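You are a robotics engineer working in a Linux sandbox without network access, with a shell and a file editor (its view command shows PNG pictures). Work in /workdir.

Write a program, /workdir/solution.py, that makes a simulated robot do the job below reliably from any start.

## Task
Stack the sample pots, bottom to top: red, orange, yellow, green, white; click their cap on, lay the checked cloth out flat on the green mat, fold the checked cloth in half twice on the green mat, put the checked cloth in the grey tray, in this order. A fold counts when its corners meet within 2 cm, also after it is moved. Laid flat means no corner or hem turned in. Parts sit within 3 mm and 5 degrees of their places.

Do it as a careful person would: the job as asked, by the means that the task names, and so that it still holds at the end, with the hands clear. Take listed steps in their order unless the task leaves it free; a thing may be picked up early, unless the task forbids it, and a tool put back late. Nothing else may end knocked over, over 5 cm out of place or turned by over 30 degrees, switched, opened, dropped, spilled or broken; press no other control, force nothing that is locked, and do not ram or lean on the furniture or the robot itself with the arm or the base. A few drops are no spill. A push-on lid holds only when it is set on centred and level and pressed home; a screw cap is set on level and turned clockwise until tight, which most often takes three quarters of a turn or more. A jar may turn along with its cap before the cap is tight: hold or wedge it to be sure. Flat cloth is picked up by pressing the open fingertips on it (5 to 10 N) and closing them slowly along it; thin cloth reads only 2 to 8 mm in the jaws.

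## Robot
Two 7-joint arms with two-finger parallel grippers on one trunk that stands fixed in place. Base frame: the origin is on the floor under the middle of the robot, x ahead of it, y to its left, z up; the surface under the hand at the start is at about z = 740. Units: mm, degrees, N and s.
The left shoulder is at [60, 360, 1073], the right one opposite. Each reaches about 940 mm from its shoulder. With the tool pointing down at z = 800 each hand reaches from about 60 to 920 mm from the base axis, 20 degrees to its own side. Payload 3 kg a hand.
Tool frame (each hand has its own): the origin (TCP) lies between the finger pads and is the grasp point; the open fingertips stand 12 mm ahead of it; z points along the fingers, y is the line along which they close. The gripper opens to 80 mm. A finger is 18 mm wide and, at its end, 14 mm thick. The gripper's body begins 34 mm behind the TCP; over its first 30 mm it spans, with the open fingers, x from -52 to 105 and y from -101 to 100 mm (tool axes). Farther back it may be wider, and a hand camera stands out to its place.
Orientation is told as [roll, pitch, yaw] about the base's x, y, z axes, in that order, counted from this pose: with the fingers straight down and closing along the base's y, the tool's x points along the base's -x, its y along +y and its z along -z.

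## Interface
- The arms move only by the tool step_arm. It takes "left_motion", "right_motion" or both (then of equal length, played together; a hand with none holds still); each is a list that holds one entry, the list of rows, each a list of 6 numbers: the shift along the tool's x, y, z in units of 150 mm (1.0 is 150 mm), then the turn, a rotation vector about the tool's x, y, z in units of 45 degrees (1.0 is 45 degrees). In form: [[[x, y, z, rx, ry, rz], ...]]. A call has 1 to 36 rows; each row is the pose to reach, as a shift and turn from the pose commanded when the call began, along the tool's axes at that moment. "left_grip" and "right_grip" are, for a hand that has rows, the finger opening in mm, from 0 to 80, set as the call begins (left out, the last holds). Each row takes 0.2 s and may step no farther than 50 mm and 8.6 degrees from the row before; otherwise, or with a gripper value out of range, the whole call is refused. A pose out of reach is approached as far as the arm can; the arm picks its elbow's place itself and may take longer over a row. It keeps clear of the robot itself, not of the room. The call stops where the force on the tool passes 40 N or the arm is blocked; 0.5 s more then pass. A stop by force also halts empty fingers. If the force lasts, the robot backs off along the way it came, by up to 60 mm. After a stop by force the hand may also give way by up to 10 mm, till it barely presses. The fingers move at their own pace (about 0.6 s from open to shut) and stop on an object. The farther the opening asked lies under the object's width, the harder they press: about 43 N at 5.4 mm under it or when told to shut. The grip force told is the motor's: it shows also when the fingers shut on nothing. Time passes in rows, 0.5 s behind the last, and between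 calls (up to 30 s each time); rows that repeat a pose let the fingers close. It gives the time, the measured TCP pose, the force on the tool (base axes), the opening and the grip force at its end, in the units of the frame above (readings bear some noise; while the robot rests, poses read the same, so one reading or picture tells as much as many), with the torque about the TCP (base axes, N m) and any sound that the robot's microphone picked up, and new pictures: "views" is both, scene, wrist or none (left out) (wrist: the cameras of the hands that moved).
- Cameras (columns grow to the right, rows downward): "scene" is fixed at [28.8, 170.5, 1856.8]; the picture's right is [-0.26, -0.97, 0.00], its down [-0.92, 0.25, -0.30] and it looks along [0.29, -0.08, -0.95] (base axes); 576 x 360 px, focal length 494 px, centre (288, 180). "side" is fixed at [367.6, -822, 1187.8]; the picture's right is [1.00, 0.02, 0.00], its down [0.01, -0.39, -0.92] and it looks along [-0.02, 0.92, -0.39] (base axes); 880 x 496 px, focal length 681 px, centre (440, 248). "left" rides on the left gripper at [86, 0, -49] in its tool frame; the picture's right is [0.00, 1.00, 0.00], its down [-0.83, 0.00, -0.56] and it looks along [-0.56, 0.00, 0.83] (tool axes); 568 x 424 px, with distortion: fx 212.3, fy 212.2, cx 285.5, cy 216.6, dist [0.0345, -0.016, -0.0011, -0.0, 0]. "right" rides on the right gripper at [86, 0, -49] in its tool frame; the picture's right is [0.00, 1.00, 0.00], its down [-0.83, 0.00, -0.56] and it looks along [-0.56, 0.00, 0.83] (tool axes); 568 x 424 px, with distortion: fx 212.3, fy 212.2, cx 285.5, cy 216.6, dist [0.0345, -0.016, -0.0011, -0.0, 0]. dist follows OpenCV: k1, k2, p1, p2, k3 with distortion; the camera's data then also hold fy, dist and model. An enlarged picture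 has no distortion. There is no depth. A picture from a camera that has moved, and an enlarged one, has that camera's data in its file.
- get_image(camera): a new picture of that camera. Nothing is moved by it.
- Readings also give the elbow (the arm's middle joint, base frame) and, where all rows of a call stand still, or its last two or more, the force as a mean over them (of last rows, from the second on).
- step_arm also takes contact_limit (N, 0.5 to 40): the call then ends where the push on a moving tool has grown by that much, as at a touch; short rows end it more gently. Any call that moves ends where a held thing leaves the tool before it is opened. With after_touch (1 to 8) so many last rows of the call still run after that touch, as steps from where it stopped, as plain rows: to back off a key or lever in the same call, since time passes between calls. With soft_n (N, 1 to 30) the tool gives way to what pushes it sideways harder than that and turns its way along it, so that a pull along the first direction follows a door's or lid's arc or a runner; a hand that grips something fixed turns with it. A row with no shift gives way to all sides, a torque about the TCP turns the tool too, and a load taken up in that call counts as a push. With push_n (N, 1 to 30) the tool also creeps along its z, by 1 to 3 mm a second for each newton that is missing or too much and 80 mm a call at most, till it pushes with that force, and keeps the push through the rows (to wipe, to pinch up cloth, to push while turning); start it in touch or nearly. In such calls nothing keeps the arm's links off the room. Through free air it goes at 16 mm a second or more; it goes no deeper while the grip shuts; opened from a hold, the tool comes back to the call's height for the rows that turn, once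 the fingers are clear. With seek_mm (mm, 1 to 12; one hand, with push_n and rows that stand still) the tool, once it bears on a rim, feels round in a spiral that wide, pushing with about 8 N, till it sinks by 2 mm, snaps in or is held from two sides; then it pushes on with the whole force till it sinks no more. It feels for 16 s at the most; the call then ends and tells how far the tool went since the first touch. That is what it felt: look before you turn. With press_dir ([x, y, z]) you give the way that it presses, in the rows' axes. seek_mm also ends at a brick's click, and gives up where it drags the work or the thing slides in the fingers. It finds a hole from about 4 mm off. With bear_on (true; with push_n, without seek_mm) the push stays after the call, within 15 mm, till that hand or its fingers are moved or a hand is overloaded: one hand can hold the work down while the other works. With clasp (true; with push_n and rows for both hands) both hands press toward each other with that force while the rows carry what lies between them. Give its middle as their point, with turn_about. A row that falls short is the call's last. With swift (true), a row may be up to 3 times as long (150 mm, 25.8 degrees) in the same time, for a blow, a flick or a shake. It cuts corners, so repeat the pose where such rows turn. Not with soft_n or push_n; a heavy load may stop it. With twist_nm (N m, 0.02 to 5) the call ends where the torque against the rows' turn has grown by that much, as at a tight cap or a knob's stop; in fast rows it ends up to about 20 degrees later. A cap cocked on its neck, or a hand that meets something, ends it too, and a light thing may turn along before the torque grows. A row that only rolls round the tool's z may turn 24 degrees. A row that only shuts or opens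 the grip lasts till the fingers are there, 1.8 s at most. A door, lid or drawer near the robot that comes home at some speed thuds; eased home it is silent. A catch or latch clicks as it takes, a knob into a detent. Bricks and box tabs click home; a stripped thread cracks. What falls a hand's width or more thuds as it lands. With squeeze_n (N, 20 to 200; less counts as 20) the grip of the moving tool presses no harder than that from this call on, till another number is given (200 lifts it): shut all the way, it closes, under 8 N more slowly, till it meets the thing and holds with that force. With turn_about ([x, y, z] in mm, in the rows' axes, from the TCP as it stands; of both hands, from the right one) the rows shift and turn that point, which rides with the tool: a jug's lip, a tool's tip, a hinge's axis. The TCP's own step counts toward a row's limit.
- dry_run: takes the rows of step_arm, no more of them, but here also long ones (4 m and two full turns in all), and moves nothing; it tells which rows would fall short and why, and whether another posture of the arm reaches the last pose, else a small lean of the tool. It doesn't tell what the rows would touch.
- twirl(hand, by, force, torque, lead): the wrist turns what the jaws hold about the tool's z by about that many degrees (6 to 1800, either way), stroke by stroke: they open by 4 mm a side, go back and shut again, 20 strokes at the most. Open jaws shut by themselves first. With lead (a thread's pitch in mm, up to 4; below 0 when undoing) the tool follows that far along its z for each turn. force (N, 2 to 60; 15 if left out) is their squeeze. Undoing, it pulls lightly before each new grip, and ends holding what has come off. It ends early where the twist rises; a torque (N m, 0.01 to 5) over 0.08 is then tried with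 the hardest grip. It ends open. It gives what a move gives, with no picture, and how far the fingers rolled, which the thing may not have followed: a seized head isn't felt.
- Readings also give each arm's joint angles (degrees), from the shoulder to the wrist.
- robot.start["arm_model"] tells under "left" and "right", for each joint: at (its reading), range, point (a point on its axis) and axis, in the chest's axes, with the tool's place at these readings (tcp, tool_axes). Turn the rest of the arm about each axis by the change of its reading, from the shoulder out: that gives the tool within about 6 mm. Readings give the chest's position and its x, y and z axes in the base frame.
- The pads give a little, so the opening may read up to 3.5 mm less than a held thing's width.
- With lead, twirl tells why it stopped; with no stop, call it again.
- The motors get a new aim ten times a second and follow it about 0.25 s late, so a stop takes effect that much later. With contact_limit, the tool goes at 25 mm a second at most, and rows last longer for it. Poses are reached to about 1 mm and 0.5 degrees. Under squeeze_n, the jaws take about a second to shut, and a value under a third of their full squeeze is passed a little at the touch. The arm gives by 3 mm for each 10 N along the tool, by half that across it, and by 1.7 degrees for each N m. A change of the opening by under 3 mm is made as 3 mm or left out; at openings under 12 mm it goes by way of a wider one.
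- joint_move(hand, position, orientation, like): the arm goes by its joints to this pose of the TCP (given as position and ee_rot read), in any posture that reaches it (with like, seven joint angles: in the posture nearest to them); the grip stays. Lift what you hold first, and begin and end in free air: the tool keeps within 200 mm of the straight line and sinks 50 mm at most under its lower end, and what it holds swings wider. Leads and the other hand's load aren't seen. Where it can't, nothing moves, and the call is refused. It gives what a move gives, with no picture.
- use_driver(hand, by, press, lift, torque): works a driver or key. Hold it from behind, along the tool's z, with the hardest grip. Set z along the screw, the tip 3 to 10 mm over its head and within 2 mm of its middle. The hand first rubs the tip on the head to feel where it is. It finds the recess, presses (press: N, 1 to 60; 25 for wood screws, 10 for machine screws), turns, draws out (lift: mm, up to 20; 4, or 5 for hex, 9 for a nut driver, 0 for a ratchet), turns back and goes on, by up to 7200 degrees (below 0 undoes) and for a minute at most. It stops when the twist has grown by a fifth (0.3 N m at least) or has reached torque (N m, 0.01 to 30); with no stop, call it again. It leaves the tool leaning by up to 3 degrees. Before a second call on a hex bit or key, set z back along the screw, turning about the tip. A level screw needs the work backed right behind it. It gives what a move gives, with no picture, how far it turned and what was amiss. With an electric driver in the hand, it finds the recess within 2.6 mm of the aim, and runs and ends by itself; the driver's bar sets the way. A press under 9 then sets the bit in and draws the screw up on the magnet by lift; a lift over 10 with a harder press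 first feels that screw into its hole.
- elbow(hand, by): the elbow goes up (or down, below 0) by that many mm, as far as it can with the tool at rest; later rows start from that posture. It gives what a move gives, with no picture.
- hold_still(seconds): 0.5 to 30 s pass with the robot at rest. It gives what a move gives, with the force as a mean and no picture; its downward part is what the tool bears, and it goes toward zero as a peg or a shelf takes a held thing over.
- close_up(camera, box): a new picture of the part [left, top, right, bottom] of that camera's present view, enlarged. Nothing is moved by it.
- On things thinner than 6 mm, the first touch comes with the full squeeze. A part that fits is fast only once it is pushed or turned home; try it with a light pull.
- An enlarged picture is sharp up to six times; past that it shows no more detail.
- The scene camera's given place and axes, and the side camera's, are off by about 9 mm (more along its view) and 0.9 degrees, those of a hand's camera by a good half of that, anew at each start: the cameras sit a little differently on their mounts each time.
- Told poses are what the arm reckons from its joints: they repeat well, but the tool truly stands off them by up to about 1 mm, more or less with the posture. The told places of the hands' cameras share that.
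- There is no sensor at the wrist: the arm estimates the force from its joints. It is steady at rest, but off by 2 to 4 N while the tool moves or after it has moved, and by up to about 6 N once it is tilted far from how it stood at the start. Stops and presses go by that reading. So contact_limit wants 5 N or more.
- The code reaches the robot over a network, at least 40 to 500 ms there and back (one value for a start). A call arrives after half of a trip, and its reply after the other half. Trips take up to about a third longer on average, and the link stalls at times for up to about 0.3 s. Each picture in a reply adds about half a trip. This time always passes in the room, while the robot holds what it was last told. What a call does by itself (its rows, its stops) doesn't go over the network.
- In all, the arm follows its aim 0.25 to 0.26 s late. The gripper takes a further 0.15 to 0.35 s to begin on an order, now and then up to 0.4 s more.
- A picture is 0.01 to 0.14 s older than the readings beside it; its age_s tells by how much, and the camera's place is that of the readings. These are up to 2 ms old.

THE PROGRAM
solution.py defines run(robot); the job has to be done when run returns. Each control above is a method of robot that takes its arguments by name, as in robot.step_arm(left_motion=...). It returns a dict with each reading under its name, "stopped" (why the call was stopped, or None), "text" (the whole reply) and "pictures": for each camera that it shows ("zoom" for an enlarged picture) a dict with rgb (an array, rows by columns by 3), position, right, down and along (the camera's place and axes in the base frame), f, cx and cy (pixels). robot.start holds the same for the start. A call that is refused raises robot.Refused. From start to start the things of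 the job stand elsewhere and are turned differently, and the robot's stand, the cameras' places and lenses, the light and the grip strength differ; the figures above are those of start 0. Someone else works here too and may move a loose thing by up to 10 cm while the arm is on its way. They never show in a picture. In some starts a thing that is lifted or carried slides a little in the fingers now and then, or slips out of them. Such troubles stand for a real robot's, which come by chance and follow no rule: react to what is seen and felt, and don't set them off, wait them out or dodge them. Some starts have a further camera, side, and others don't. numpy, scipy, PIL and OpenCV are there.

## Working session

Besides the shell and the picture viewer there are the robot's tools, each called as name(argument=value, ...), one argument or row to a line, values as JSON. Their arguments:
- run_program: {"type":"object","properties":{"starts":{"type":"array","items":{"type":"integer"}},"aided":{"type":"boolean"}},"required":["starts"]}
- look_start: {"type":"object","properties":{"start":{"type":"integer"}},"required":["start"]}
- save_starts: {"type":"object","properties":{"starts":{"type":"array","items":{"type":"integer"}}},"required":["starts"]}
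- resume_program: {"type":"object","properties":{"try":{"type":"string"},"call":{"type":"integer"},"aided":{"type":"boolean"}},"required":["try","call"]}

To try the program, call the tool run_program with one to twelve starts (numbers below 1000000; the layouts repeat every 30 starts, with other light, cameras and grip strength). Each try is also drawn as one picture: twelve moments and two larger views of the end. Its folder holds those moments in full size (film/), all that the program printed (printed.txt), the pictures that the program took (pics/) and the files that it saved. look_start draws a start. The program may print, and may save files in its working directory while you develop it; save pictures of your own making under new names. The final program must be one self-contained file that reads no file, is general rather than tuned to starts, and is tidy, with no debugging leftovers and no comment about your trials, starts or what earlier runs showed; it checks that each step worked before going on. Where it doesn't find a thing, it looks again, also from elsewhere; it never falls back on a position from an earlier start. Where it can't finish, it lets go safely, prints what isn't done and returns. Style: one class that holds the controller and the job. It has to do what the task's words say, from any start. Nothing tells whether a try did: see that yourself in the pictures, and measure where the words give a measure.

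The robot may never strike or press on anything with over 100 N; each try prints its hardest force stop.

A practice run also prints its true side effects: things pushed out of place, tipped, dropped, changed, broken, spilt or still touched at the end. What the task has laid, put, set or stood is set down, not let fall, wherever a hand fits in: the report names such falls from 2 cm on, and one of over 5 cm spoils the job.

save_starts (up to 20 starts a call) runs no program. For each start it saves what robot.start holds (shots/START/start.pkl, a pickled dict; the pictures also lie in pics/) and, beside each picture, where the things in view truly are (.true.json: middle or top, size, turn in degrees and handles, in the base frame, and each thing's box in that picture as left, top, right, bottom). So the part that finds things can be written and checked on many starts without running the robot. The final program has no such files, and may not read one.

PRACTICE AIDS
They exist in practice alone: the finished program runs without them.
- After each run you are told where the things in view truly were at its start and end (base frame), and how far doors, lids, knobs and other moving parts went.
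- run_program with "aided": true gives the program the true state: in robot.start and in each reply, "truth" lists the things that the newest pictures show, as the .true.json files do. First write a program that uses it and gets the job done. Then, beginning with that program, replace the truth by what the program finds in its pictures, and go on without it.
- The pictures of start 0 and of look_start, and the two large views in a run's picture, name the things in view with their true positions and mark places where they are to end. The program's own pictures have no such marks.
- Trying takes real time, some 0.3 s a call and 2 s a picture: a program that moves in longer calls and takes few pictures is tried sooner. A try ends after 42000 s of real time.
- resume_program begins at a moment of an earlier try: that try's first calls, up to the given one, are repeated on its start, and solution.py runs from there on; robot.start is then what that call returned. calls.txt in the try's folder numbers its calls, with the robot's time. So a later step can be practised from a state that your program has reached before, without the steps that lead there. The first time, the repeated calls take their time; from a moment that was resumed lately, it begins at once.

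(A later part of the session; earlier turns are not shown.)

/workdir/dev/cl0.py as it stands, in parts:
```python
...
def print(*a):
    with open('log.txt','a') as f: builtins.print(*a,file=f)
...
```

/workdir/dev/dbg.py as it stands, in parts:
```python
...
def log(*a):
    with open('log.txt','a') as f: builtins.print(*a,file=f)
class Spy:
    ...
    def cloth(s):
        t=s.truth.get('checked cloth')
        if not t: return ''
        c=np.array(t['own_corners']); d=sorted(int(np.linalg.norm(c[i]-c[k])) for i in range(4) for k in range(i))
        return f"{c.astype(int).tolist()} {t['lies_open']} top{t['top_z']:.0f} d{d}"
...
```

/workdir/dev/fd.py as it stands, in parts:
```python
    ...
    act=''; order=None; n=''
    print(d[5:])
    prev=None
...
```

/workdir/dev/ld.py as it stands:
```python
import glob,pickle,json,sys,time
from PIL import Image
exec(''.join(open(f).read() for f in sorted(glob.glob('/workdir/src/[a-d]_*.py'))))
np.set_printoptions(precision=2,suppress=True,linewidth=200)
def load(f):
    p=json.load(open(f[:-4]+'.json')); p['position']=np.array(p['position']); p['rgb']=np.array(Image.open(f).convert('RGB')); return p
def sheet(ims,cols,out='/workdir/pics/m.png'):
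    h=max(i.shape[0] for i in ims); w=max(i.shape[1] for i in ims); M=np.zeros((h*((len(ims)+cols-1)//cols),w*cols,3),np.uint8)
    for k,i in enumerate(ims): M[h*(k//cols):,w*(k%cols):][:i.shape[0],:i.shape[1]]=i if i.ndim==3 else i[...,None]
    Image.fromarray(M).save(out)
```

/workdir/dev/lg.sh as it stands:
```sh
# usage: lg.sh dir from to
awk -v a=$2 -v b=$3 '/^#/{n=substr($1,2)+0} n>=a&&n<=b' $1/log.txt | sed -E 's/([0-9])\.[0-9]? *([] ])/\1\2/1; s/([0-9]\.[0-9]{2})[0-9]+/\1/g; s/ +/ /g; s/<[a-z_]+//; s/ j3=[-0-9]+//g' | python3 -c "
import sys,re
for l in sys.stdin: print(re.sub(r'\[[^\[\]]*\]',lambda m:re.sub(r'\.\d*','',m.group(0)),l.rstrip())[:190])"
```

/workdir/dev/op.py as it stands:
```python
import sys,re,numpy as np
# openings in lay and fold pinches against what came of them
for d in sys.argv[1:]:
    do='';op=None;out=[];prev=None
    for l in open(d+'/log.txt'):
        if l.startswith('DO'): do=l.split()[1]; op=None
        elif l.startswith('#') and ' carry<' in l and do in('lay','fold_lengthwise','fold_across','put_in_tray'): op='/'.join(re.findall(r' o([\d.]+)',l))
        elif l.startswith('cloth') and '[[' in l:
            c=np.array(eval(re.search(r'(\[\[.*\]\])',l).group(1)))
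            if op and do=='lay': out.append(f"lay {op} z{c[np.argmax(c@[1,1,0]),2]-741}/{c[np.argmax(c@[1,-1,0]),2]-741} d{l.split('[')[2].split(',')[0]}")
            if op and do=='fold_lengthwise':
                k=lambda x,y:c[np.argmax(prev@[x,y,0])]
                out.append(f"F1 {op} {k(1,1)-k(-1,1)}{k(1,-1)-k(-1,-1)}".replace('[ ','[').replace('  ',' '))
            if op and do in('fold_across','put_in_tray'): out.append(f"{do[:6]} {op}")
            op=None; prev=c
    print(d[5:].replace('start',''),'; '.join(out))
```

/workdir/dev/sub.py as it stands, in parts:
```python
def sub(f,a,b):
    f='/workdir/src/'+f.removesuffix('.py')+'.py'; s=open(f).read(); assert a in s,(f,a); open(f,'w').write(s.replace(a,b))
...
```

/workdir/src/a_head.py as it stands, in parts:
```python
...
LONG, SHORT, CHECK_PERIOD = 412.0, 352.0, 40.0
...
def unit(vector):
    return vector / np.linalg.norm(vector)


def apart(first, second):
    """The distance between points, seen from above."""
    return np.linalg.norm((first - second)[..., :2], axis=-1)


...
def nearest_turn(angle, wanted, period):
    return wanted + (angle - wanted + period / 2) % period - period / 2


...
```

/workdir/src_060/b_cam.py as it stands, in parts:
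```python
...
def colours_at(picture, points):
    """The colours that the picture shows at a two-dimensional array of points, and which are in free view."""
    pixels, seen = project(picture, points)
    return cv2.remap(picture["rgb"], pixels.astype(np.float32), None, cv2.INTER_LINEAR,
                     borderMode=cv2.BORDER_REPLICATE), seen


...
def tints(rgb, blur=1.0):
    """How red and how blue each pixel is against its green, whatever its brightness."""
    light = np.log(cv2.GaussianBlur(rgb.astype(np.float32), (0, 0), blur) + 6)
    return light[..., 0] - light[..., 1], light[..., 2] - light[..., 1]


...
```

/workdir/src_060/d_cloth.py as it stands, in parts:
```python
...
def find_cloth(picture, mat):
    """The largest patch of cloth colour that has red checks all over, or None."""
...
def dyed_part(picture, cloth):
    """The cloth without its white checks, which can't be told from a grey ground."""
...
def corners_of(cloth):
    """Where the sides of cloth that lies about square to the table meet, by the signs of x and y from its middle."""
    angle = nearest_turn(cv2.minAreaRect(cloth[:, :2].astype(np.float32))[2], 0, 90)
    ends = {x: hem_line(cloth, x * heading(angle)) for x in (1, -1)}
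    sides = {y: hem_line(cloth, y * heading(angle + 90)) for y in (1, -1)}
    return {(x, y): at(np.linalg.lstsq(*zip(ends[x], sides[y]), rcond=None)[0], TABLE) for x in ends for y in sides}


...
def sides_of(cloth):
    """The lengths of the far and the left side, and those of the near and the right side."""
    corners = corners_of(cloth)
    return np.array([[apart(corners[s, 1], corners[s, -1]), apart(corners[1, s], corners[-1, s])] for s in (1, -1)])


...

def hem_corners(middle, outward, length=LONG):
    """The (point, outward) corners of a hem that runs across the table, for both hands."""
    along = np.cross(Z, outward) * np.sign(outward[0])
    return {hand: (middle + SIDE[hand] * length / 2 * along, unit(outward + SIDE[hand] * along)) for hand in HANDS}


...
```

```bash
cd /workdir && sh dev/lg.sh runs/063_start123 549 582 | grep -v gather; sh dev/lg.sh runs/063_start124 274 304 | grep -v gather; cat dev/pv.py
```

```text
#549 1089 overview l[ 557 192 1129] [ 0 23 0] F-1.7 o0.0 g14
cloth 0.51 [424 423 178 178] 0.99 [6, 3, 3] [[342, 437, 758], [336, 430, 743], [353, 24, 745], [345, 32, 748]] 0 top758 d[11, 17, 398, 405, 406, 413]
DO fold_across
#552 1093 hover l[428 41 848] [ 4 -0 1] F-0.7 o52.1 g0
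edge left 1.5
#554 1095 press l[427 41 765] [4 0 1] F-0.7 o52.1 g0
#555 1098 press l[427 41 755] [4 0 1] F-0.6 o52.1 g0 stopped in row 9 (left hand):
#556 1099 press l[428 41 754] [ 3 -0 0] F4.9 o51.4 g0
#569 1120 carry l[415 361 811] [-0 0 1 ] F-0.6 o4.2 g4
edge left -1.0
#571 1122 carry l[415 392 761] [-0 0 1 ] F-0.1 o4.4 g5
#572 1125 fold_across r[ 466 77 1040] [ 0 19 -0] F0.1 o39.7 g0
edge right 2.5
#574 1127 carry l[412 406 762 ] [-0 0 1 ] F1.0 o4.6 g5
#575 1128 unroll l[412 406 762] [-0 0 1 ] F0.6 o14.5 g0
#576 1132 unroll l[411 440 756] [-0 0 1 ] F0.8 o14.5 g0
#577 1133 unroll l[411 440 767] [-0 0 1 ] F-1.4 o14.7 g0
#578 1134 let_go l[412 440 768 ] [-0 0 1 ] F-1.4 o39.5 g0
#579 1135 let_go l[411 440 879] [0 0 1] F0.2 o39.7 g0
#580 1138 park r[ 476 -287 1050] [ 0 -0 0] F0.4 o39.7 g0
#581 1141 overview l[ 556 192 1129] [ 0 23 0 ] F0.5 o39.7 g0
cloth 0.27 [214 218 180 183] 0.99 [4, 4, 3] [[340, 450, 758], [334, 444, 744], [359, 423, 746], [339, 432, 753]] 0.26 top767 d[15, 16, 18, 23, 32, 35]
DO drag
#274 491 overview l[ 558 294 1130] [ 0 23 0 ] F-0.5 o0.0 g0
cloth 0.51 [426 410 182 181] 0.98 [6, 6, 3] [[347, 64, 746], [344, 64, 741], [332, 469, 741], [328, 464, 751]] 0.51 top756 d[5, 11, 400, 400, 405, 405]
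DO fold_across
#277 495 hover l[426 79 850] [4 0 2 ] F0.2 o52.1 g0
edge left 1.0
#279 498 press l[427 79 766] [4 0 2 ] F0.2 o52.1 g0
#280 500 press l[427 79 755] [4 0 2 ] F-0.7 o52.1 g0 stopped in row 9 (left hand):
#281 502 press l[427 79 754] [3 0 1] F6.2 o51.9 g0
#291 518 carry l[408 394 811] [ 0 -0 1] F-0.1 o5.2 g25
edge left 2.0
#293 520 carry l[407 422 761] [ 0 -0 1] F2.0 o5.5 g25
#294 522 fold_across r[ 463 108 1039] [-0 20 -0] F-1.1 o39.9 g0
edge right 5.5
#296 523 carry l[407 431 761] [ 0 -0 1] F1.3 o5.5 g25
#297 524 unroll l[407 431 761] [ 0 -0 1] F0.4 o15.5 g0
#298 528 unroll l[406 465 756] [ 0 -0 1] F2.7 o15.5 g0
#299 528 unroll l[405 465 767] [ 0 -0 1] F-0.4 o15.5 g0
#300 530 let_go l[405 465 768 ] [ 0 -0 1] F-0.3 o39.5 g0
#301 531 let_go l[405 465 879] [ 0 -0 1] F-1.0 o39.5 g0
#302 533 park r[ 476 -187 1049] [ 0 -0 0] F0.4 o39.9 g0
#303 537 overview l[ 556 294 1129] [ 0 23 -0] F-1.9 o39.5 g0
cloth 0.28 [216 218 193 188] 0.98 [11, 4, 3] [[322, 462, 746], [321, 457, 752], [331, 485, 741], [326, 480, 751]] 0.27 top761 d[7, 12, 19, 23, 25, 31]
DO drag
exec(open('/workdir/dev/ld.py').read())
# usage: pv.py width cols run_start:n:n  raw pictures taken from call n on (-1: last)
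w,cols=int(sys.argv[1]),int(sys.argv[2]); ims=[]
for a in sys.argv[3:]:
  d,*ns=a.split(':'); num=lambda f:int(f.split('/')[-1].split('_')[0])
  fs=sorted(glob.glob('runs/'+d.replace('_','_start')+'/*.pkl'),key=num)
  for n in map(int,ns):
    f=([f for f in fs if num(f)>=n>=0]+fs[-1:])[0]
    im=pickle.load(open(f,'rb'))[0]['rgb']; s=min(w/im.shape[1],.8*w/im.shape[0]); im=cv2.resize(im,None,fx=s,fy=s,interpolation=cv2.INTER_AREA)
    cv2.putText(im,f'{d[4:]}#{num(f)}',(2,12),0,.45,(255,255,0)); ims.append(im)
sheet(ims,cols)
```

```bash
cd /workdir && cat dev/bc.py dev/ld.py dev/sp.py; for d in 123 124; do grep -B1 "^cloth" runs/063_start$d/log.txt | grep -A1 overview | grep -v "^--" | paste - - | awk '{print $1, $(NF-7)}' | tr '\n' ';'; echo; done
```

```text
import glob,pickle,sys,re
exec(''.join(open(f).read() for f in sorted(glob.glob('/workdir/src/[a-y]_*.py'))))
for d in sys.argv[1:]:
    n=0; sp=None; do=''; out=[]
    for l in open(d+'/log.txt'):
        if l.startswith('#'): n=int(l.split()[0][1:])
        elif l.startswith('DO'): do=l.split()[1]
        elif l.startswith('span') and do not in('lay','flip'): sp=float(l.split()[1])
        elif l.startswith('cloth') and sp:
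            p,T,mat,pose=pickle.load(open(f'{d}/{n+2:03d}_see_cloth.pkl','rb'))
            j=Job.__new__(Job); j.mat=mat; j.pose=lambda h:pose[h]; j.misses=[]; j.corners=clean_corners(p,find_cloth(p,mat))
            c=j.best_corner('left','right'); C=np.array(T['checked cloth']['own_corners'])
            a,b=apart(C,pose['right'][0]).argmin(),apart(C,c[0]).argmin()
            if sp<352 or sp>478: out.append(f"{sp:.0f}>{a}{b}"+('' if apart(C,c[0]).min()<20 else '?'))
            sp=None
    print(d[5:],*out)
import glob,pickle,json,sys,time
from PIL import Image
exec(''.join(open(f).read() for f in sorted(glob.glob('/workdir/src/[a-d]_*.py'))))
np.set_printoptions(precision=2,suppress=True,linewidth=200)
def load(f):
    p=json.load(open(f[:-4]+'.json')); p['position']=np.array(p['position']); p['rgb']=np.array(Image.open(f).convert('RGB')); return p
def sheet(ims,cols,out='/workdir/pics/m.png'):
    h=max(i.shape[0] for i in ims); w=max(i.shape[1] for i in ims); M=np.zeros((h*((len(ims)+cols-1)//cols),w*cols,3),np.uint8)
    for k,i in enumerate(ims): M[h*(k//cols):,w*(k%cols):][:i.shape[0],:i.shape[1]]=i if i.ndim==3 else i[...,None]
    Image.fromarray(M).save(out)
import sys,re
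for d in sys.argv[1:]:
    out=[];last='';sp=None;do=''
    for l in open(d+'/log.txt'):
        if l.startswith('#'): last=l
        elif l.startswith('DO'):
            do=l.split()[1]
            if do=='take_two_corners': out.append('|')
            if do=='lay': out.append('lay')
        elif l.startswith('span') and do not in('lay','flip'): sp=f"{float(l.split()[1]):.0f}/"+'/'.join(re.findall(r' o([\d.]+)',last))
        elif l.startswith('cloth') and sp:
            out.append(sp+'=%d'%(100*float(l.split()[1]))); sp=None
    print(d[5:].replace('start',''),' '.join(out))
#131 0.16;#191 0.6;#215 0.53;#242 0.48;#306 0.51;#327 0.85;#351 0.72;#372 0.45;#439 0.53;#468 0.58;#501 0.98;#508 0.98;#538 0.5;#549 0.5;#581 0.26;#589 0.26;#596 0.26;#620 0.21;
#140 0.18;#182 0.53;#204 0.93;#235 0.99;#263 0.51;#274 0.51;#303 0.27;#311 0.28;#366 0.63;#387 0.7;#408 0.39;#430 0.64;#492 0.52;#514 0.87;#536 0.78;#558 0.5;#614 0.69;
```

```bash
cd /workdir && python3 dev/pv.py 400 3 063_123:329:353:374 063_124:516:538:560 063_123:573 063_124:295; python3 dev/sp.py runs/060* runs/061* runs/063*
```

```text
060_100 | 481/1.7/1.7=45 306/1.7/1.7=89 366/1.7/1.7=79 lay | 462/1.7/1.7=72 315/1.7/1.7=92 383/2.2/1.7=74 lay
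060_101 | 482/2.2/1.9=59 320/1.9/1.9=69 480/1.9/1.9=48 301/1.9/1.9=34 | 482/2.6/1.9=55 314/1.9/2.2=62 480/2.6/1.9=48 345/2.6/2.2=67 | 483/1.9/2.6=57 304/1.9/3.0=56 482/1.9/2.6=55 371/1.9/2.6=79 |
060_90 | 416/1.8/2.2=38 379/1.8/2.2=80 lay
060_91 | 481/1.9/2.3=51 376/1.9/2.6=81 lay
060_92 | 413/2.2/1.0=63 390/2.5/0.8=90 lay | | 390/2.5/2.5=39 461/2.8/2.5=55 430/2.0/2.5=35 418/2.8/2.5=22 | 481/2.0/3.0=59 378/1.8/3.2=80 lay
060_93 | | 483/1.8/2.6=51 316/1.8/2.9=86 480/2.1/2.6=46 380/1.8/3.1=57 | 477/1.8/2.9=64 345/1.8/2.9=78 475/2.1/2.9=37 328/0.5/2.6=22 | | 481/1.8/2.6=56 381/2.6/2.6=85 lay
060_94 | 484/2.0/2.2=57 381/1.9/2.2=91 lay | | 435/2.5/2.0=66 lay | 399/2.4/2.6=47 478/1.9/2.6=56 420/1.9/2.6=77 lay
060_95 | 404/2.8/2.2=42 466/2.5/2.2=56 406/1.9/2.2=35 444/3.4/2.2=27 | 484/1.9/1.6=57 394/1.9/1.6=67 479/1.9/1.6=51 317/2.5/1.6=75 | 482/1.9/1.9=50 328/1.9/1.9=70 481/1.9/1.9=37 327/1.9/2.2=58 | 482/1.9/1.9=53 392/1.9/1.9=90 lay
060_96 | 482/2.6/2.0=60 322/2.0/2.3=92 372/1.7/2.0=83 lay | 437/2.6/2.3=42 396/2.3/2.3=41 473/1.7/2.3=60 430/2.6/2.3=40 | 482/1.7/1.7=54 313/2.6/2.0=93 358/2.6/1.7=87 lay
060_97 | 483/1.9/1.9=60 325/1.7/1.9=64 479/1.7/1.9=54 369/1.9/1.9=88 | 482/2.3/1.9=48 374/1.9/2.1=83 lay | 420/2.3/3.0=37 374/2.5/3.0=48 465/1.7/3.0=39 396/2.3/3.0=34 |
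060_98 | | | | | 482/2.1/1.8=50 400/1.8/1.8=102 lay
060_99 | 482/1.9/2.5=54 374/1.9/2.5=83 lay lay lay lay | 482/1.9/1.9=59 397/3.1/1.9=86 lay lay
061_102 | 394/2.6/2.2=54 368/1.8/2.2=71 341/2.8/2.0=59 374/2.8/2.0=31 | 393/2.2/1.8=93 lay
061_103 | 471/2.6/2.6=62 412/2.0/2.2=74 lay lay | 481/2.0/1.8=56 389/1.8/1.8=92 lay | | 391/2.4/2.4=43 435/3.3/2.4=56 433/2.0/2.4=44 |
061_104 | 481/2.2/2.2=54 383/1.8/2.2=84 lay lay | 481/1.8/2.2=51 373/2.2/2.2=96 lay
061_105 | 451/2.7/2.3=45 260/2.0/2.0=71 392/2.7/2.0=43 | | 482/2.0/2.3=63 404/2.0/2.3=96 lay | | 256/2.0/2.0=25 | 322/2.7/2.7=45
061_106 
061_107 | 401/2.6/1.8=83 lay | 393/2.6/3.1=31 399/1.6/2.9=33 414/2.6/2.9=64 | 467/1.8/2.1=66 423/2.9/2.1=62 | 482/1.8/1.8=58 328/1.8/1.8=78 481/1.3/1.8=54 355/2.3/1.8=86 lay
061_108 | 448/1.5/1.9=72 387/1.9/1.9=93 lay | 435/2.8/2.5=67 315/1.8/2.5=73 422/2.0/2.5=55 | 386/2.4/1.8=90 lay
061_109 | 395/2.6/2.4=42 | 481/2.5/2.0=55 382/1.8/2.1=81 lay |
061_120 | 360/2.0/3.3=29 333/2.2/3.5=32 367/2.6/3.5=34 333/2.4/3.3=26 | 335/2.4/2.0=42 | 481/1.8/2.0=55 384/2.0/2.0=90 lay |
061_121 | 466/2.0/1.8=70 447/2.0/1.7=69 | 385/2.0/2.1=73 lay
061_122 | 404/2.0/1.8=63 377/2.2/1.8=87 lay
061_127 | 485/1.9/2.2=59 314/1.9/2.6=67 377/1.9/2.2=79 313/3.7/2.2=26 | 339/2.6/2.2=34 433/2.6/2.2=33 | 482/2.6/1.9=54 364/1.9/1.9=87 lay
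063_123 | 457/2.1/4.8=63 406/1.9/4.6=56 | | 481/2.1/2.5=53 315/1.9/2.5=89 351/1.9/2.5=76 481/2.5/2.5=48 | 481/2.3/1.9=55 381/2.7/1.9=60 lay
063_124 | 479/2.3/2.1=56 389/1.9/2.1=97 lay | 364/2.5/2.3=66 329/2.3/2.7=74 483/7.6/2.1=42 295/2.5/2.3=67 | 482/1.7/1.9=54 317/2.5/1.9=89 354/2.1/1.9=82 482/1.9/1.9=50 | 372/2.5/2.7=71 lay
```

View /workdir/pics/m.png

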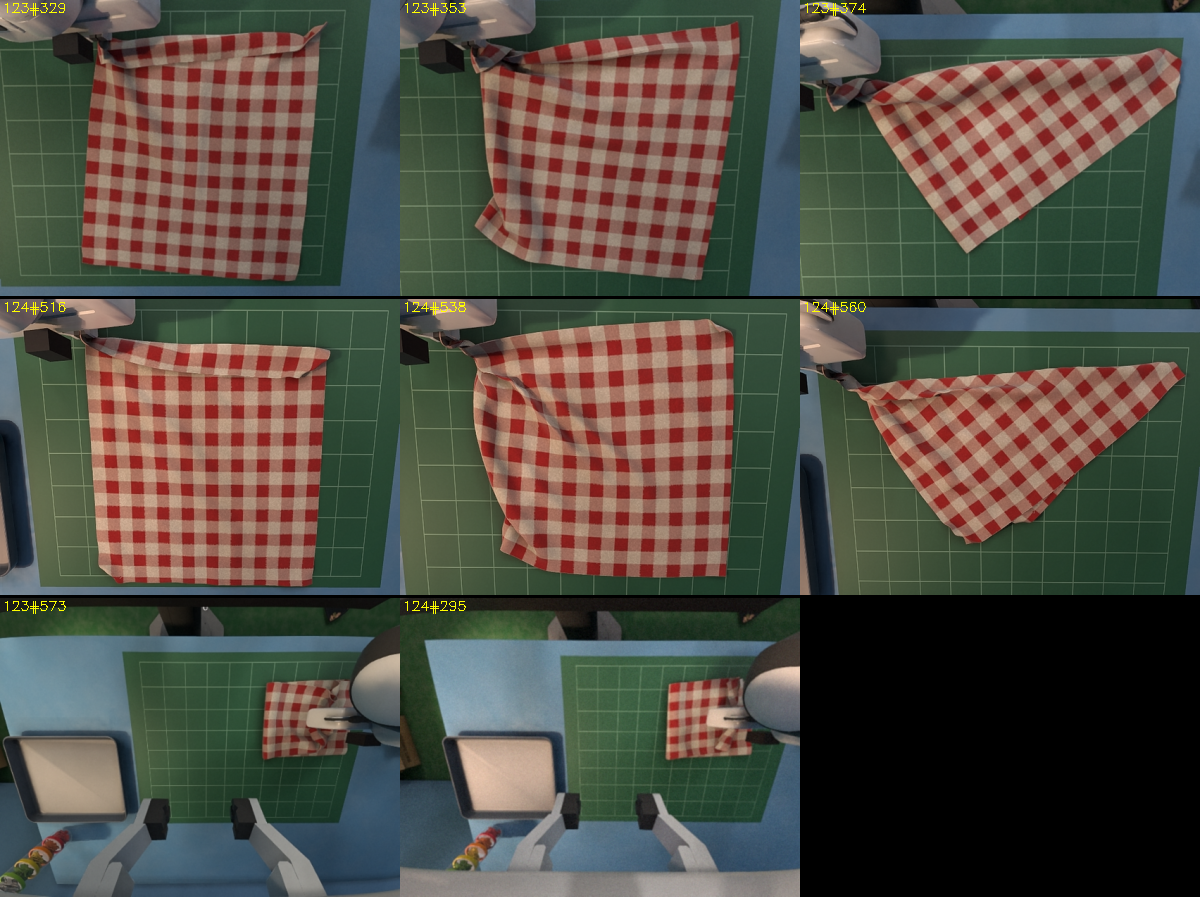

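```bash
cd /workdir && python3 dev/pv.py 420 3 063_123:551:583:631 063_124:276:305:313; sh dev/lg.sh runs/063_start123 556 569
```

```text
#556 1099 press l[428 41 754] [ 3 -0 0] F4.9 o51.4 g0
#557 1101 gather l[427 42 754] [ 3 -0 0] F4.6 o48.3 g1
#558 1102 gather l[427 45 754] [3 0 1 ] F4.4 o43.0 g1
#559 1104 gather l[428 48 754] [3 0 0] F3.6 o36.1 g1
#560 1105 gather l[427 51 754] [3 0 0] F4.4 o30.7 g1
#561 1107 gather l[427 53 754 ] [3 0 0] F3.6 o25.6 g2
#562 1108 gather l[427 56 754 ] [3 0 0] F4.2 o20.6 g1
#563 1110 gather l[427 61 754 ] [3 0 0] F6.2 o17.2 g0
#564 1111 gather l[427 63 754 ] [ 3 -0 0] F5.8 o10.9 g1
#565 1112 gather l[428 66 754] [ 3 -0 0] F4.9 o4.4 g5
#566 1113 gather l[428 66 754] [ 3 -0 0] F5.1 o4.4 g4
#567 1114 gather l[428 66 754] [ 3 -0 0] F5.0 o4.4 g4
#568 1115 gather l[428 66 754] [ 3 -0 0] F5.1 o4.4 g4
#569 1120 carry l[415 361 811] [-0 0 1 ] F-0.6 o4.2 g4
edge left -1.0
```

View /workdir/pics/m.png

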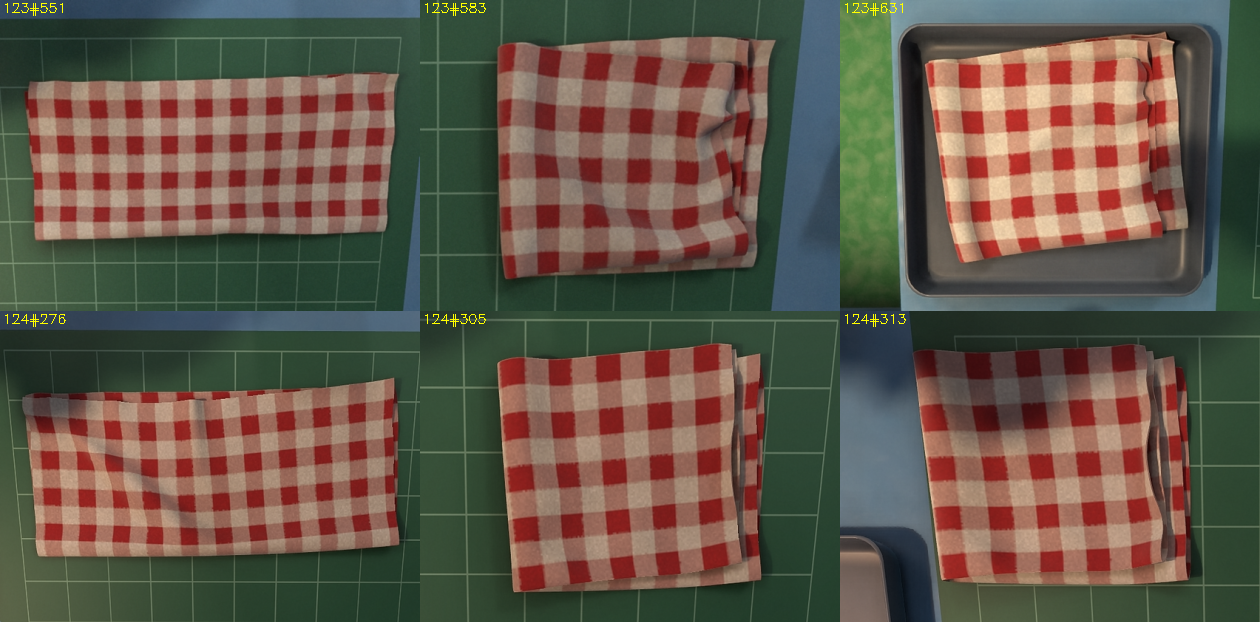

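```bash
cd /workdir && cat > dev/ph.py <<'EOF'
exec(open('/workdir/dev/ld.py').read())
import re
def checks_at(picture, corner, first, second,lo=25,n=80):
    steps = lo + np.arange(0, n)
    red = tints(colours_at(picture, corner + steps[:,None,None]*first + steps[:,None]*second)[0])[0]
    wave = np.exp(2j*np.pi*steps/CHECK_PERIOD)
    return np.array([red.mean(1) @ wave, red.mean(0) @ wave])
def mm(z,mid=0): return nearest_turn(np.angle(z)*40/2/np.pi,mid,40)
for d in sys.argv[1:]:
    act='';n=0;ref=None;prev=None; mat=None
    for l in open(d+'/log.txt'):
        if l.startswith('#'): n=int(l.split()[0][1:]); fn=l.split()[2]
        elif l.startswith('DO '):
            act=l.split()[1]
            if act=='fold_lengthwise':
                p,T,mat,_=pickle.load(open(prev,'rb')); c=corners_of(find_cloth(p,mat)); C=np.array(T['checked cloth']['own_corners'])
                order=[apart(C,c[k]).argmin() for k in((-1,1),(1,1),(1,-1),(-1,-1))]
                a,b=unit(c[1,-1]-c[-1,-1]),unit(c[-1,1]-c[-1,-1])
                ref=checks_at(p,c[-1,-1]+2*Z,a,b); stage=1
                print(d[5:],'ref',mm(ref).round(0),'per',mm(checks_at(p,c[-1,-1]+2*Z+200*(a+b),a,b)/ref).round(1))
            if act=='fold_across': stage=2; pre=prev
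            if act in('fling_by_corners','lay','flip'): ref=None
        elif l.startswith('edge right') and act=='fold_across':
            p,T,mat,_=pickle.load(open(pre,'rb')); c=corners_of(find_cloth(p,mat))
            p,T,mat,pose=pickle.load(open(glob.glob(f'{d}/{n+1:03d}_*.pkl')[0],'rb'))
            a,b=unit(c[1,1]-c[-1,1]),unit(c[-1,-1]-c[-1,1])
            print('   held',[mm(checks_at(p,c[-1,1]+10*Z+k*b,a,b)/ref,[0,20]).round(0) for k in (40,80)],pose['left'][0],c[-1,1])
        elif l.startswith('cloth'):
            prev=f'{d}/{n+2:03d}_see_cloth.pkl'
            if ref is not None and stage==2 and not(act=='put_in_tray' and 'overview' in fn):
                p,T,mat,_=pickle.load(open(prev,'rb')); C=np.array(T['checked cloth']['own_corners'])[order]
                if 'survey' in fn: cl=dyed_part(p,find_cloth(p,mat+[75,-440,4]))
                else: cl=find_cloth(p,mat)
                c=corners_of(cl)
                a,b=unit(c[1,1]-c[-1,1]),unit(c[-1,-1]-c[-1,1])
                z=checks_at(p,c[-1,1]+(14 if 'survey' in fn else 10)*Z,a,b)
                m=max(np.linalg.norm(u-v) for u in C for v in C); m2=max(apart(u,v) for u in C for v in C)
                print('  ',n,act[:6],mm(z/ref,12).round(0),'true',*[((q-c[-1,1])@np.c_[a,b]).round(0).astype(int) for q in C[::-1]],sides_of(cl).T.ravel().astype(int),'m',int(m),int(m2))
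EOF
python3 dev/ph.py runs/061* runs/063*
```

```text
061_start102 ref [11.  1.] per [-2.5 -1.6]
   418 fold_a [1. 7.] true [ 6 12] [4 9] [ 5 13] [ 9 12] [216 217 184 185] m 10 5
   426 drag [1. 0.] true [7 8] [6 5] [6 8] [10  8] [217 213 184 188] m 9 5
   433 smooth [1. 1.] true [6 7] [6 4] [6 8] [10  7] [217 214 184 188] m 8 5
   465 put_in [2. 9.] true [ 8 14] [6 8] [ 1 10] [ 2 10] [208 218 180 182] m 8 7
061_start103 ref [ -9. -19.] per [-3.2 -1.4]
   470 fold_a [6. 4.] true [23 51] [7 7] [ 6 34] [ 4 44] [224 226 179 185] m 46 46
061_start104 ref [ -9. -19.] per [-6.1 -5. ]
   453 fold_a [ 1. 21.] true [21 25] [20  8] [ 3 13] [10 10] [214 215 179 186] m 21 21
   461 drag [ 1. 17.] true [19 20] [19  3] [3 7] [10  5] [208 217 178 189] m 20 20
   468 smooth [ 1. 16.] true [18 20] [18  2] [1 7] [9 4] [208 217 177 189] m 21 21
   500 put_in [-2. 19.] true [14 24] [15  7] [ 3 10] [5 8] [211 219 181 181] m 18 18
061_start105 ref [-10.   1.] per [-1.6 -1.5]
   445 fold_a [2. 7.] true [5 6] [9 1] [ 1 18] [ 5 33] [223 205 179 191] m 32 32
061_start107 ref [-10. -19.] per [-5.3 -4.8]
   280 fold_a [2. 7.] true [5 7] [8 2] [15 26] [20 29] [232 219 189 184] m 29 29
061_start108 ref [-11.  -0.] per [-1.7 -1.5]
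   320 fold_a [4. 6.] true [8 2] [3 3] [11 33] [ 4 34] [234 226 186 183] m 33 32
061_start109 ref [ 10. -20.] per [-2.8 -2.9]
   395 fold_a [1. 5.] true [9 8] [0 4] [12 11] [10  9] [216 212 186 184] m 17 14
   403 drag [ 2. -1.] true [9 2] [ 1 -3] [13  5] [10  3] [219 212 187 187] m 16 14
   410 smooth [2. 0.] true [5 3] [-1  0] [12  7] [10  6] [219 214 186 187] m 15 14
   441 put_in [1. 3.] true [3 3] [-2 -2] [9 4] [ 2 -1] [218 193 171 185] m 12 12
   468 take_f [10.  9.] true [8 1] [-1  1] [-2 39] [-7 31] [228 179 176 213] m 39 39
061_start120 ref [9. 0.] per [-0.5 -1. ]
   579 fold_a [ 2. 12.] true [ 6 15] [10 10] [15 21] [17 15] [220 218 190 183] m 13 12
   587 drag [3. 2.] true [8 8] [11  3] [18 13] [19  8] [218 209 192 184] m 13 12
   594 smooth [6. 2.] true [8 9] [13  5] [21 16] [22  8] [217 207 195 186] m 15 14
061_start121 ref [ 10. -19.] per [-1.9 -0.1]
   452 fold_a [3. 8.] true [ 7 12] [5 6] [15 25] [14 11] [217 210 185 186] m 27 21
   460 drag [ 5. -1.] true [7 5] [ 7 -1] [16 17] [14  4] [219 211 188 188] m 26 20
   467 smooth [4. 0.] true [4 3] [ 4 -1] [13 16] [13  5] [218 214 188 187] m 19 19
   498 put_in [3. 3.] true [4 3] [ 4 -1] [ 7 14] [5 3] [219 215 182 189] m 16 15
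061_start122 ref [ 9. 20.] per [-1.2 -0.6]
   363 fold_a [ 3. 16.] true [10 19] [3 6] [13  6] [6 5] [211 211 182 184] m 16 13
   371 drag [3. 8.] true [11 16] [4 4] [14  4] [8 4] [210 212 182 184] m 15 13
   378 smooth [3. 9.] true [10 17] [5 6] [13  3] [9 5] [210 213 183 184] m 14 14
   409 put_in [ 2. 13.] true [ 8 18] [7 7] [11  3] [3 2] [210 214 181 183] m 19 16
061_start127 ref [11.  0.] per [-4.  -0.9]
   570 fold_a [-0.  8.] true [ 4 12] [8 6] [7 9] [11 11] [213 215 186 183] m 9 7
   578 drag [1. 3.] true [5 9] [9 3] [8 5] [12  7] [214 212 187 185] m 9 7
   585 smooth [1. 3.] true [4 8] [7 3] [8 5] [12  7] [214 212 187 185] m 10 8
   617 put_in [ 5. 10.] true [10 13] [10  5] [2 5] [3 7] [207 216 185 182] m 10 10
063_start123 ref [11. -0.] per [-4.7  0.3]
   held [array([10., 22.]), array([ 6., 23.])] [415.3 392.7 761.6] [334.53 446.19 740.  ]
   581 fold_a [14. 25.] true [29 36] [ 9 26] [10  8] [ 4 14] [214 218 180 183] m 35 33
   589 drag [13. 22.] true [28 33] [ 9 24] [11  6] [ 6 12] [218 222 182 179] m 34 31
   596 smooth [13. 22.] true [29 27] [ 8 24] [11  5] [ 6 11] [218 222 182 179] m 29 28
   629 put_in [18. 27.] true [31 33] [17 28] [22 10] [11 13] [218 221 186 181] m 30 27
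063_start124 ref [ 10. -19.] per [-1.9 -3.4]
   held [array([-5., 29.]), array([-4., 27.])] [407.8 422.6 762. ] [328.09 472.37 740.  ]
   303 fold_a [ 2. 27.] true [ 7 31] [ 8 27] [13  9] [18  4] [216 218 193 188] m 31 29
   311 drag [ 3. 24.] true [ 6 32] [ 8 27] [13  9] [18  4] [224 224 192 195] m 32 30
```

```bash
cd /workdir && python3 dev/op.py runs/059* runs/060* runs/061* runs/063* | cut -c1-170; python3 - <<'EOF'
s=open('/workdir/dev/ph.py').read()
s=s.replace("print('  ',n,act[:6],mm(z/ref,12).round(0),","o=mm(z/ref,12); z2=checks_at(p,c[-1,1]+(14 if 'survey' in fn else 10)*Z+o[0]*a+o[1]*b,a,b,8,40)\n                if act[:4] in('smoo','put_') or m>24: print('  ',n,act[:6],o.round(0),(o+mm(z2/ref)).round(0),(2*abs(z2/z)).round(1),")
s=s.replace("print(d[5:],'ref',mm(ref).round(0),'per',mm(checks_at(p,c[-1,-1]+2*Z+200*(a+b),a,b)/ref).round(1))","print(d[5:])")
open('/workdir/dev/ph.py','w').write(s)
EOF
python3 dev/ph.py runs/060* runs/061* runs/063*
```

```text
059_77 
060_100 lay 2.5/2.0 z0/11 d10; F1 2.5/2.0 [10 -7 17][-1 0 2]; fold_a 2.0; lay 2.5/2.0 z0/21 d24
060_101 
060_90 lay 2.0/1.8 z0/0 d13; F1 2.0/2.0 [9 0 15][-3 7 2]; fold_a 3.8; put_in 3.8
060_91 lay 2.3/1.8 z0/3 d8; F1 2.3/1.8 [12 -6 18][4 -1 6]; fold_a 3.7; put_in 3.9
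060_92 lay 2.0/2.0 z0/6 d18; F1 2.0/2.0 [-10 -4  6][13 -3 5]; fold_a 6.5
060_93 lay 1.8/2.6 z8/0 d16
060_94 lay 2.3/1.8 z0/4 d11; F1 2.4/1.9 [15 -2 13][-13  5  1]; fold_a 4.2; lay 1.9/2.2 z4/16 d10; F1 1.9/2.6 [-1 -24  7][2 4 2]
060_95 lay 1.6/1.9 z8/0 d9
060_96 lay 2.6/2.0 z0/11 d15; F1 2.0/2.0 [12 -6 13][9 2 2]
060_97 lay 2.7/1.9 z0/10 d25
060_98 lay 2.6/2.9 z0/0 d10; F1 2.3/3.4 [20 2 11][2 5 9]; fold_a 6.2; put_in 4.2
060_99 lay 2.5/1.9 z0/0 d21; lay 2.2/2.2 z4/0 d33; lay 1.9/2.2 z9/1 d32; lay 1.9/2.2 z9/1 d22; lay 1.9/2.2 z6/0 d24; lay 1.9/1.9 z6/1 d29
061_102 lay 1.8/2.8 z8/1 d12; F1 1.8/2.0 [-4 0 3][-1 4 4]; fold_a 6.4; put_in 3.6
061_103 lay 2.2/7.7 z0/0 d15; lay 3.1/2.2 z0/2 d16; lay 2.0/2.4 z5/0 d9; F1 2.0/2.4 [2 9 7][3 16 13]; fold_a 3.7
061_104 lay 2.5/2.2 z0/0 d18; lay 2.9/2.2 z0/6 d7; lay 1.8/2.2 z4/10 d12; F1 2.2/2.5 [-8 -2 3][8 0 4]; fold_a 3.6; put_in 5.0
061_105 lay 2.0/2.0 z15/6 d17; F1 2.0/2.3 [-4 13 3][3 3 6]; fold_a 5.5
061_106 
061_107 lay 1.8/1.8 z8/0 d11; F1 1.8/2.6 [-6 2 2][4 2 9]; fold_a 4.7; lay 1.8/1.8 z7/11 d21
061_108 lay 2.1/2.1 z0/0 d11; F1 2.2/1.9 [9 -1 10][-3 8 11]; fold_a 5.0; lay 1.9/2.5 z11/1 d20
061_109 lay 2.4/2.6 z0/0 d11; F1 2.5/2.5 [11 -8 17][21 -2 10]; fold_a 5.6; put_in 4.0
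061_120 lay 2.4/2.2 z0/0 d13; F1 1.8/2.2 [-1 -11 -11][4 4 5]; fold_a 5.1
061_121 lay 2.0/2.0 z0/0 d13; F1 2.6/2.0 [ 4 -14  0][3 -1 0]; fold_a 4.9; put_in 3.9
061_122 lay 1.8/2.4 z5/1 d18; F1 2.2/1.8 [13 -7 14][-1 9 14]; fold_a 2.4; put_in 4.0
061_127 lay 1.9/2.2 z14/0 d15; F1 1.9/2.2 [-3 3 3][3 6 5]; fold_a 5.2; put_in 3.3
063_123 lay 2.5/2.5 z0/7 d14; F1 2.3/2.5 [7 7 14][-8 8 4]; fold_a 4.6; put_in 4.2; put_in 4.2
063_124 lay 1.9/1.9 z12/3 d8; F1 1.9/1.9 [-4 -5 10][6 -1 6]; fold_a 5.5
060_start100
   335 fold_a [ 6. 23.] [20. 22.] [3.  2.4] true [-13 204] [31 60] [4 7] [-4  1] [207 293 172 228] m 204 204
060_start90
   359 smooth [-1.  7.] [2. 8.] [1.3 1.2] true [ 8 13] [4 5] [12  2] [4 6] [212 212 180 187] m 14 11
   389 put_in [ 3. 11.] [ 6. 12.] [1. 1.] true [13 17] [11  6] [14  3] [2 3] [211 214 181 178] m 22 18
060_start91
   294 fold_a [-3. 20.] [-1. 23.] [1.2 1.4] true [ 8 31] [9 9] [10 15] [ 4 17] [208 222 179 184] m 25 22
   302 drag [ 1. 12.] [ 2. 16.] [1.1 1.3] true [ 9 23] [11  1] [12  7] [6 8] [210 218 182 187] m 25 22
   309 smooth [ 1. 13.] [ 3. 16.] [1.1 1.3] true [ 7 21] [11  1] [11  7] [6 9] [210 219 182 187] m 21 20
   339 put_in [ 2. 16.] [ 3. 18.] [1.  1.1] true [ 7 22] [16  3] [13  7] [3 6] [213 215 181 183] m 22 20
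060_start92
   312 fold_a [ 0. 29.] [ 0. 18.] [1.  0.4] true [17 64] [16 22] [20 31] [30 29] [189 220 193 182] m 49 42
060_start93
060_start94
   296 fold_a [-2. 19.] [-13.  10.] [0.4 0.5] true [24 64] [16 54] [14 11] [ 9 15] [194 205 182 182] m 53 53
060_start94
060_start95
060_start96
060_start98
   511 smooth [3. 5.] [4. 9.] [1. 1.] true [ 7 13] [7 7] [6 2] [9 8] [210 213 179 185] m 11 11
   541 put_in [10. 18.] [11. 18.] [1. 1.] true [15 23] [14 12] [6 3] [6 8] [210 215 192 182] m 21 21
061_start102
   433 smooth [1. 1.] [2. 3.] [0.9 1. ] true [6 7] [6 4] [6 8] [10  7] [217 214 184 188] m 8 5
   465 put_in [2. 9.] [ 3. 12.] [1.  1.1] true [ 8 14] [6 8] [ 1 10] [ 2 10] [208 218 180 182] m 8 7
061_start103
   470 fold_a [6. 4.] [21.  1.] [0.9 1.8] true [23 51] [7 7] [ 6 34] [ 4 44] [224 226 179 185] m 46 46
061_start104
   468 smooth [ 1. 16.] [11. 23.] [1.3 2.2] true [18 20] [18  2] [1 7] [9 4] [208 217 177 189] m 21 21
   500 put_in [-2. 19.] [ 8. 24.] [1.3 1.4] true [14 24] [15  7] [ 3 10] [5 8] [211 219 181 181] m 18 18
061_start105
   445 fold_a [2. 7.] [3. 5.] [1. 1.] true [5 6] [9 1] [ 1 18] [ 5 33] [223 205 179 191] m 32 32
061_start107
   280 fold_a [2. 7.] [3. 7.] [0.9 0.9] true [5 7] [8 2] [15 26] [20 29] [232 219 189 184] m 29 29
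061_start108
   320 fold_a [4. 6.] [6. 6.] [1.1 1. ] true [8 2] [3 3] [11 33] [ 4 34] [234 226 186 183] m 33 32
061_start109
   410 smooth [2. 0.] [4. 1.] [0.9 1.1] true [5 3] [-1  0] [12  7] [10  6] [219 214 186 187] m 15 14
   441 put_in [1. 3.] [2. 3.] [1.  1.1] true [3 3] [-2 -2] [9 4] [ 2 -1] [218 193 171 185] m 12 12
   468 take_f [10.  9.] [9. 5.] [1.2 1.9] true [8 1] [-1  1] [-2 39] [-7 31] [228 179 176 213] m 39 39
061_start120
   594 smooth [6. 2.] [4. 7.] [1.  0.9] true [8 9] [13  5] [21 16] [22  8] [217 207 195 186] m 15 14
061_start121
   452 fold_a [3. 8.] [4. 9.] [1.  1.1] true [ 7 12] [5 6] [15 25] [14 11] [217 210 185 186] m 27 21
   460 drag [ 5. -1.] [5. 3.] [0.8 0.9] true [7 5] [ 7 -1] [16 17] [14  4] [219 211 188 188] m 26 20
   467 smooth [4. 0.] [5. 3.] [0.9 1. ] true [4 3] [ 4 -1] [13 16] [13  5] [218 214 188 187] m 19 19
   498 put_in [3. 3.] [3. 3.] [1.  1.1] true [4 3] [ 4 -1] [ 7 14] [5 3] [219 215 182 189] m 16 15
061_start122
   378 smooth [3. 9.] [ 5. 13.] [1.3 1.8] true [10 17] [5 6] [13  3] [9 5] [210 213 183 184] m 14 14
   409 put_in [ 2. 13.] [ 4. 16.] [1.  1.1] true [ 8 18] [7 7] [11  3] [3 2] [210 214 181 183] m 19 16
061_start127
   585 smooth [1. 3.] [1. 7.] [1. 1.] true [4 8] [7 3] [8 5] [12  7] [214 212 187 185] m 10 8
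   617 put_in [ 5. 10.] [ 6. 11.] [1.1 1.1] true [10 13] [10  5] [2 5] [3 7] [207 216 185 182] m 10 10
063_start123
   held [array([10., 22.]), array([ 6., 23.])] [415.3 392.7 761.6] [334.53 446.19 740.  ]
   581 fold_a [14. 25.] [18. 23.] [1.2 1.2] true [29 36] [ 9 26] [10  8] [ 4 14] [214 218 180 183] m 35 33
   589 drag [13. 22.] [18. 25.] [1.1 1.2] true [28 33] [ 9 24] [11  6] [ 6 12] [218 222 182 179] m 34 31
   596 smooth [13. 22.] [18. 25.] [1.2 1.3] true [29 27] [ 8 24] [11  5] [ 6 11] [218 222 182 179] m 29 28
   629 put_in [18. 27.] [20. 26.] [1.2 1.1] true [31 33] [17 28] [22 10] [11 13] [218 221 186 181] m 30 27
063_start124
   held [array([-5., 29.]), array([-4., 27.])] [407.8 422.6 762. ] [328.09 472.37 740.  ]
   303 fold_a [ 2. 27.] [ 3. 29.] [1.1 1.1] true [ 7 31] [ 8 27] [13  9] [18  4] [216 218 193 188] m 31 29
   311 drag [ 3. 24.] [ 3. 28.] [1.  1.1] true [ 6 32] [ 8 27] [13  9] [18  4] [224 224 192 195] m 32 30
```

```bash
cd /workdir && cat dev/sub.py && python3 - <<'EOF'
exec(open('dev/sub.py').read())
sub('d_cloth','''def hem_corners(middle''','''def corner_frame(cloth, x, y):
    """The corner with these signs, and the ways from it along its two sides."""
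    corners = corners_of(cloth)
    return corners[x, y], np.array([unit(corners[-x, y] - corners[x, y]), unit(corners[x, -y] - corners[x, y])])


def check_phases(picture, corner, sides, start=25, periods=2):
    """Where the red stripes lie along the two sides that run from a corner, as the angles of complex numbers."""
    steps = start + np.arange(periods * CHECK_PERIOD)
    red = tints(colours_at(picture, corner + steps[:, None, None] * sides[0] + steps[:, None] * sides[1])[0])[0]
    return np.array([red.mean(1), red.mean(0)]) @ np.exp(2j * np.pi * steps / CHECK_PERIOD)


def check_shift(phases, reference, about=0):
    """How far the checks are shifted along both sides, taking the shift that is nearest to what is expected."""
    return nearest_turn(np.angle(phases / reference) * CHECK_PERIOD / (2 * np.pi), about, CHECK_PERIOD)


def shortfall(picture, corner, sides, reference):
    """How far the top layer's corner lies from this one, told by the phases that its checks had on the flat cloth."""
    rough = check_shift(check_phases(picture, corner, sides), reference, 12)
    return np.linalg.norm(rough + check_shift(check_phases(picture, corner + rough @ sides, sides, 8, 1), reference))


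def hem_corners(middle''')
EOF
cat > dev/p1.py <<'EOF'
exec(open('/workdir/dev/ld.py').read())
for d in sys.argv[1:]:
    act='';n=0;ref=None;out=None
    for l in open(d+'/log.txt'):
        if l.startswith('#'): n=int(l.split()[0][1:])
        elif l.startswith('DO '):
            act=l.split()[1]
            if act=='fold_lengthwise':
                p,T,mat,_=pickle.load(open(prev,'rb')); cl=find_cloth(p,mat); c=corners_of(cl); C=np.array(T['checked cloth']['own_corners'])
                order={k:apart(C,c[k]).argmin() for k in c}; ref={k:check_phases(p,*corner_frame(cl,*k)) for k in c}
            if act in('fling_by_corners','lay','flip','fold_across'):
                ref=None
                if out: print(d[5:].replace('start',''),out,act[:8]); out=None
        elif l.startswith('cloth'):
            prev=f'{d}/{n+2:03d}_see_cloth.pkl'
            if ref:
                p,T,mat,_=pickle.load(open(prev,'rb')); C=np.array(T['checked cloth']['own_corners']); cl=find_cloth(p,mat); out=f'{n} '
                for y in (1,-1):
                    o,s=corner_frame(cl,-1,y); 
                    out+=f"{shortfall(p,o+6*Z,s,ref[1,y]):.0f} top{((C[order[1,y]]-o)@s.T).astype(int)} low{((C[order[-1,y]]-o)@s.T).astype(int)} m{np.linalg.norm(C[order[1,y]]-C[order[-1,y]]):.0f} | "
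                out+=str(sides_of(cl).T.ravel().astype(int))
EOF
python3 dev/p1.py runs/060* runs/061* runs/063*
```

```text
def sub(f,a,b):
    f='/workdir/src/'+f.removesuffix('.py')+'.py'; s=open(f).read(); assert a in s,(f,a); open(f,'w').write(s.replace(a,b))
def between(f,a,b,new):
    f='/workdir/src/'+f.removesuffix('.py')+'.py'; s=open(f).read(); i=s.index(a); k=s.index(b,i) if b else len(s); open(f,'w').write(s[:i]+new+s[k:])
060_100 311 3 top[6 8] low[-1  2] m19 | 3 top[0 3] low[0 2] m2 | [424 408 178 180] fold_acr
060_90 317 7 top[9 6] low[0 6] m17 | 7 top[ 0 10] low[2 3] m8 | [430 409 182 181] fold_acr
060_91 268 4 top[8 7] low[0 6] m18 | 6 top[3 4] low[0 4] m7 | [428 409 182 182] fold_acr
060_92 284 6 top[ 6 10] low[16  5] m13 | 5 top[2 6] low[0 4] m6 | [430 420 183 183] fold_acr
060_94 267 2 top[ 9 10] low[ 0 13] m17 | 6 top[-3  9] low[10  3] m14 | [428 416 178 187] fold_acr
060_94 435 23 top[ 1 26] low[4 2] m25 | 4 top[8 9] low[6 5] m5 | [429 412 164 184] fling_by
060_96 332 11 top[11 10] low[-1  5] m20 | 16 top[13  7] low[3 4] m10 | [426 405 184 192] fling_by
060_98 467 2 top[1 1] low[0 9] m12 | 3 top[2 8] low[1 5] m9 | [427 411 180 179] fold_acr
061_102 391 2 top[-1  3] low[2 3] m5 | 5 top[2 8] low[3 4] m6 | [428 415 179 181] fold_acr
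061_103 442 5 top[2 4] low[ 1 13] m11 | 7 top[ 8 13] low[10  0] m18 | [429 421 179 184] fold_acr
061_104 425 9 top[0 5] low[9 3] m9 | 7 top[6 4] low[-1  6] m8 | [432 412 188 180] fold_acr
061_105 418 5 top[0 6] low[ 3 19] m14 | 10 top[7 7] low[4 4] m7 | [431 408 179 182] fold_acr
061_107 253 7 top[1 0] low[7 2] m7 | 5 top[5 5] low[1 3] m10 | [432 414 179 182] fold_acr
061_108 293 4 top[6 3] low[-1  3] m13 | 4 top[5 8] low[8 0] m14 | [432 416 178 183] fold_acr
061_109 368 2 top[7 6] low[0 1] m19 | 14 top[26  5] low[3 7] m24 | [430 408 180 181] fold_acr
061_120 552 7 top[ 5 15] low[8 8] m12 | 3 top[4 6] low[0 2] m8 | [424 414 180 179] fold_acr
061_121 425 7 top[ 5 14] low[4 1] m13 | 3 top[1 3] low[2 1] m2 | [427 407 179 184] fold_acr
061_122 336 6 top[9 8] low[0 4] m16 | 7 top[ 4 10] low[6 1] m17 | [427 416 176 182] fold_acr
061_127 543 4 top[-2  4] low[1 6] m6 | 7 top[4 9] low[2 3] m8 | [429 408 180 181] fold_acr
063_123 549 7 top[7 9] low[ 1 16] m18 | 4 top[1 9] low[9 1] m12 | [424 423 178 178] fold_acr
063_124 274 9 top[0 8] low[3 3] m12 | 7 top[4 1] low[1 1] m6 | [426 410 182 181] fold_acr
```

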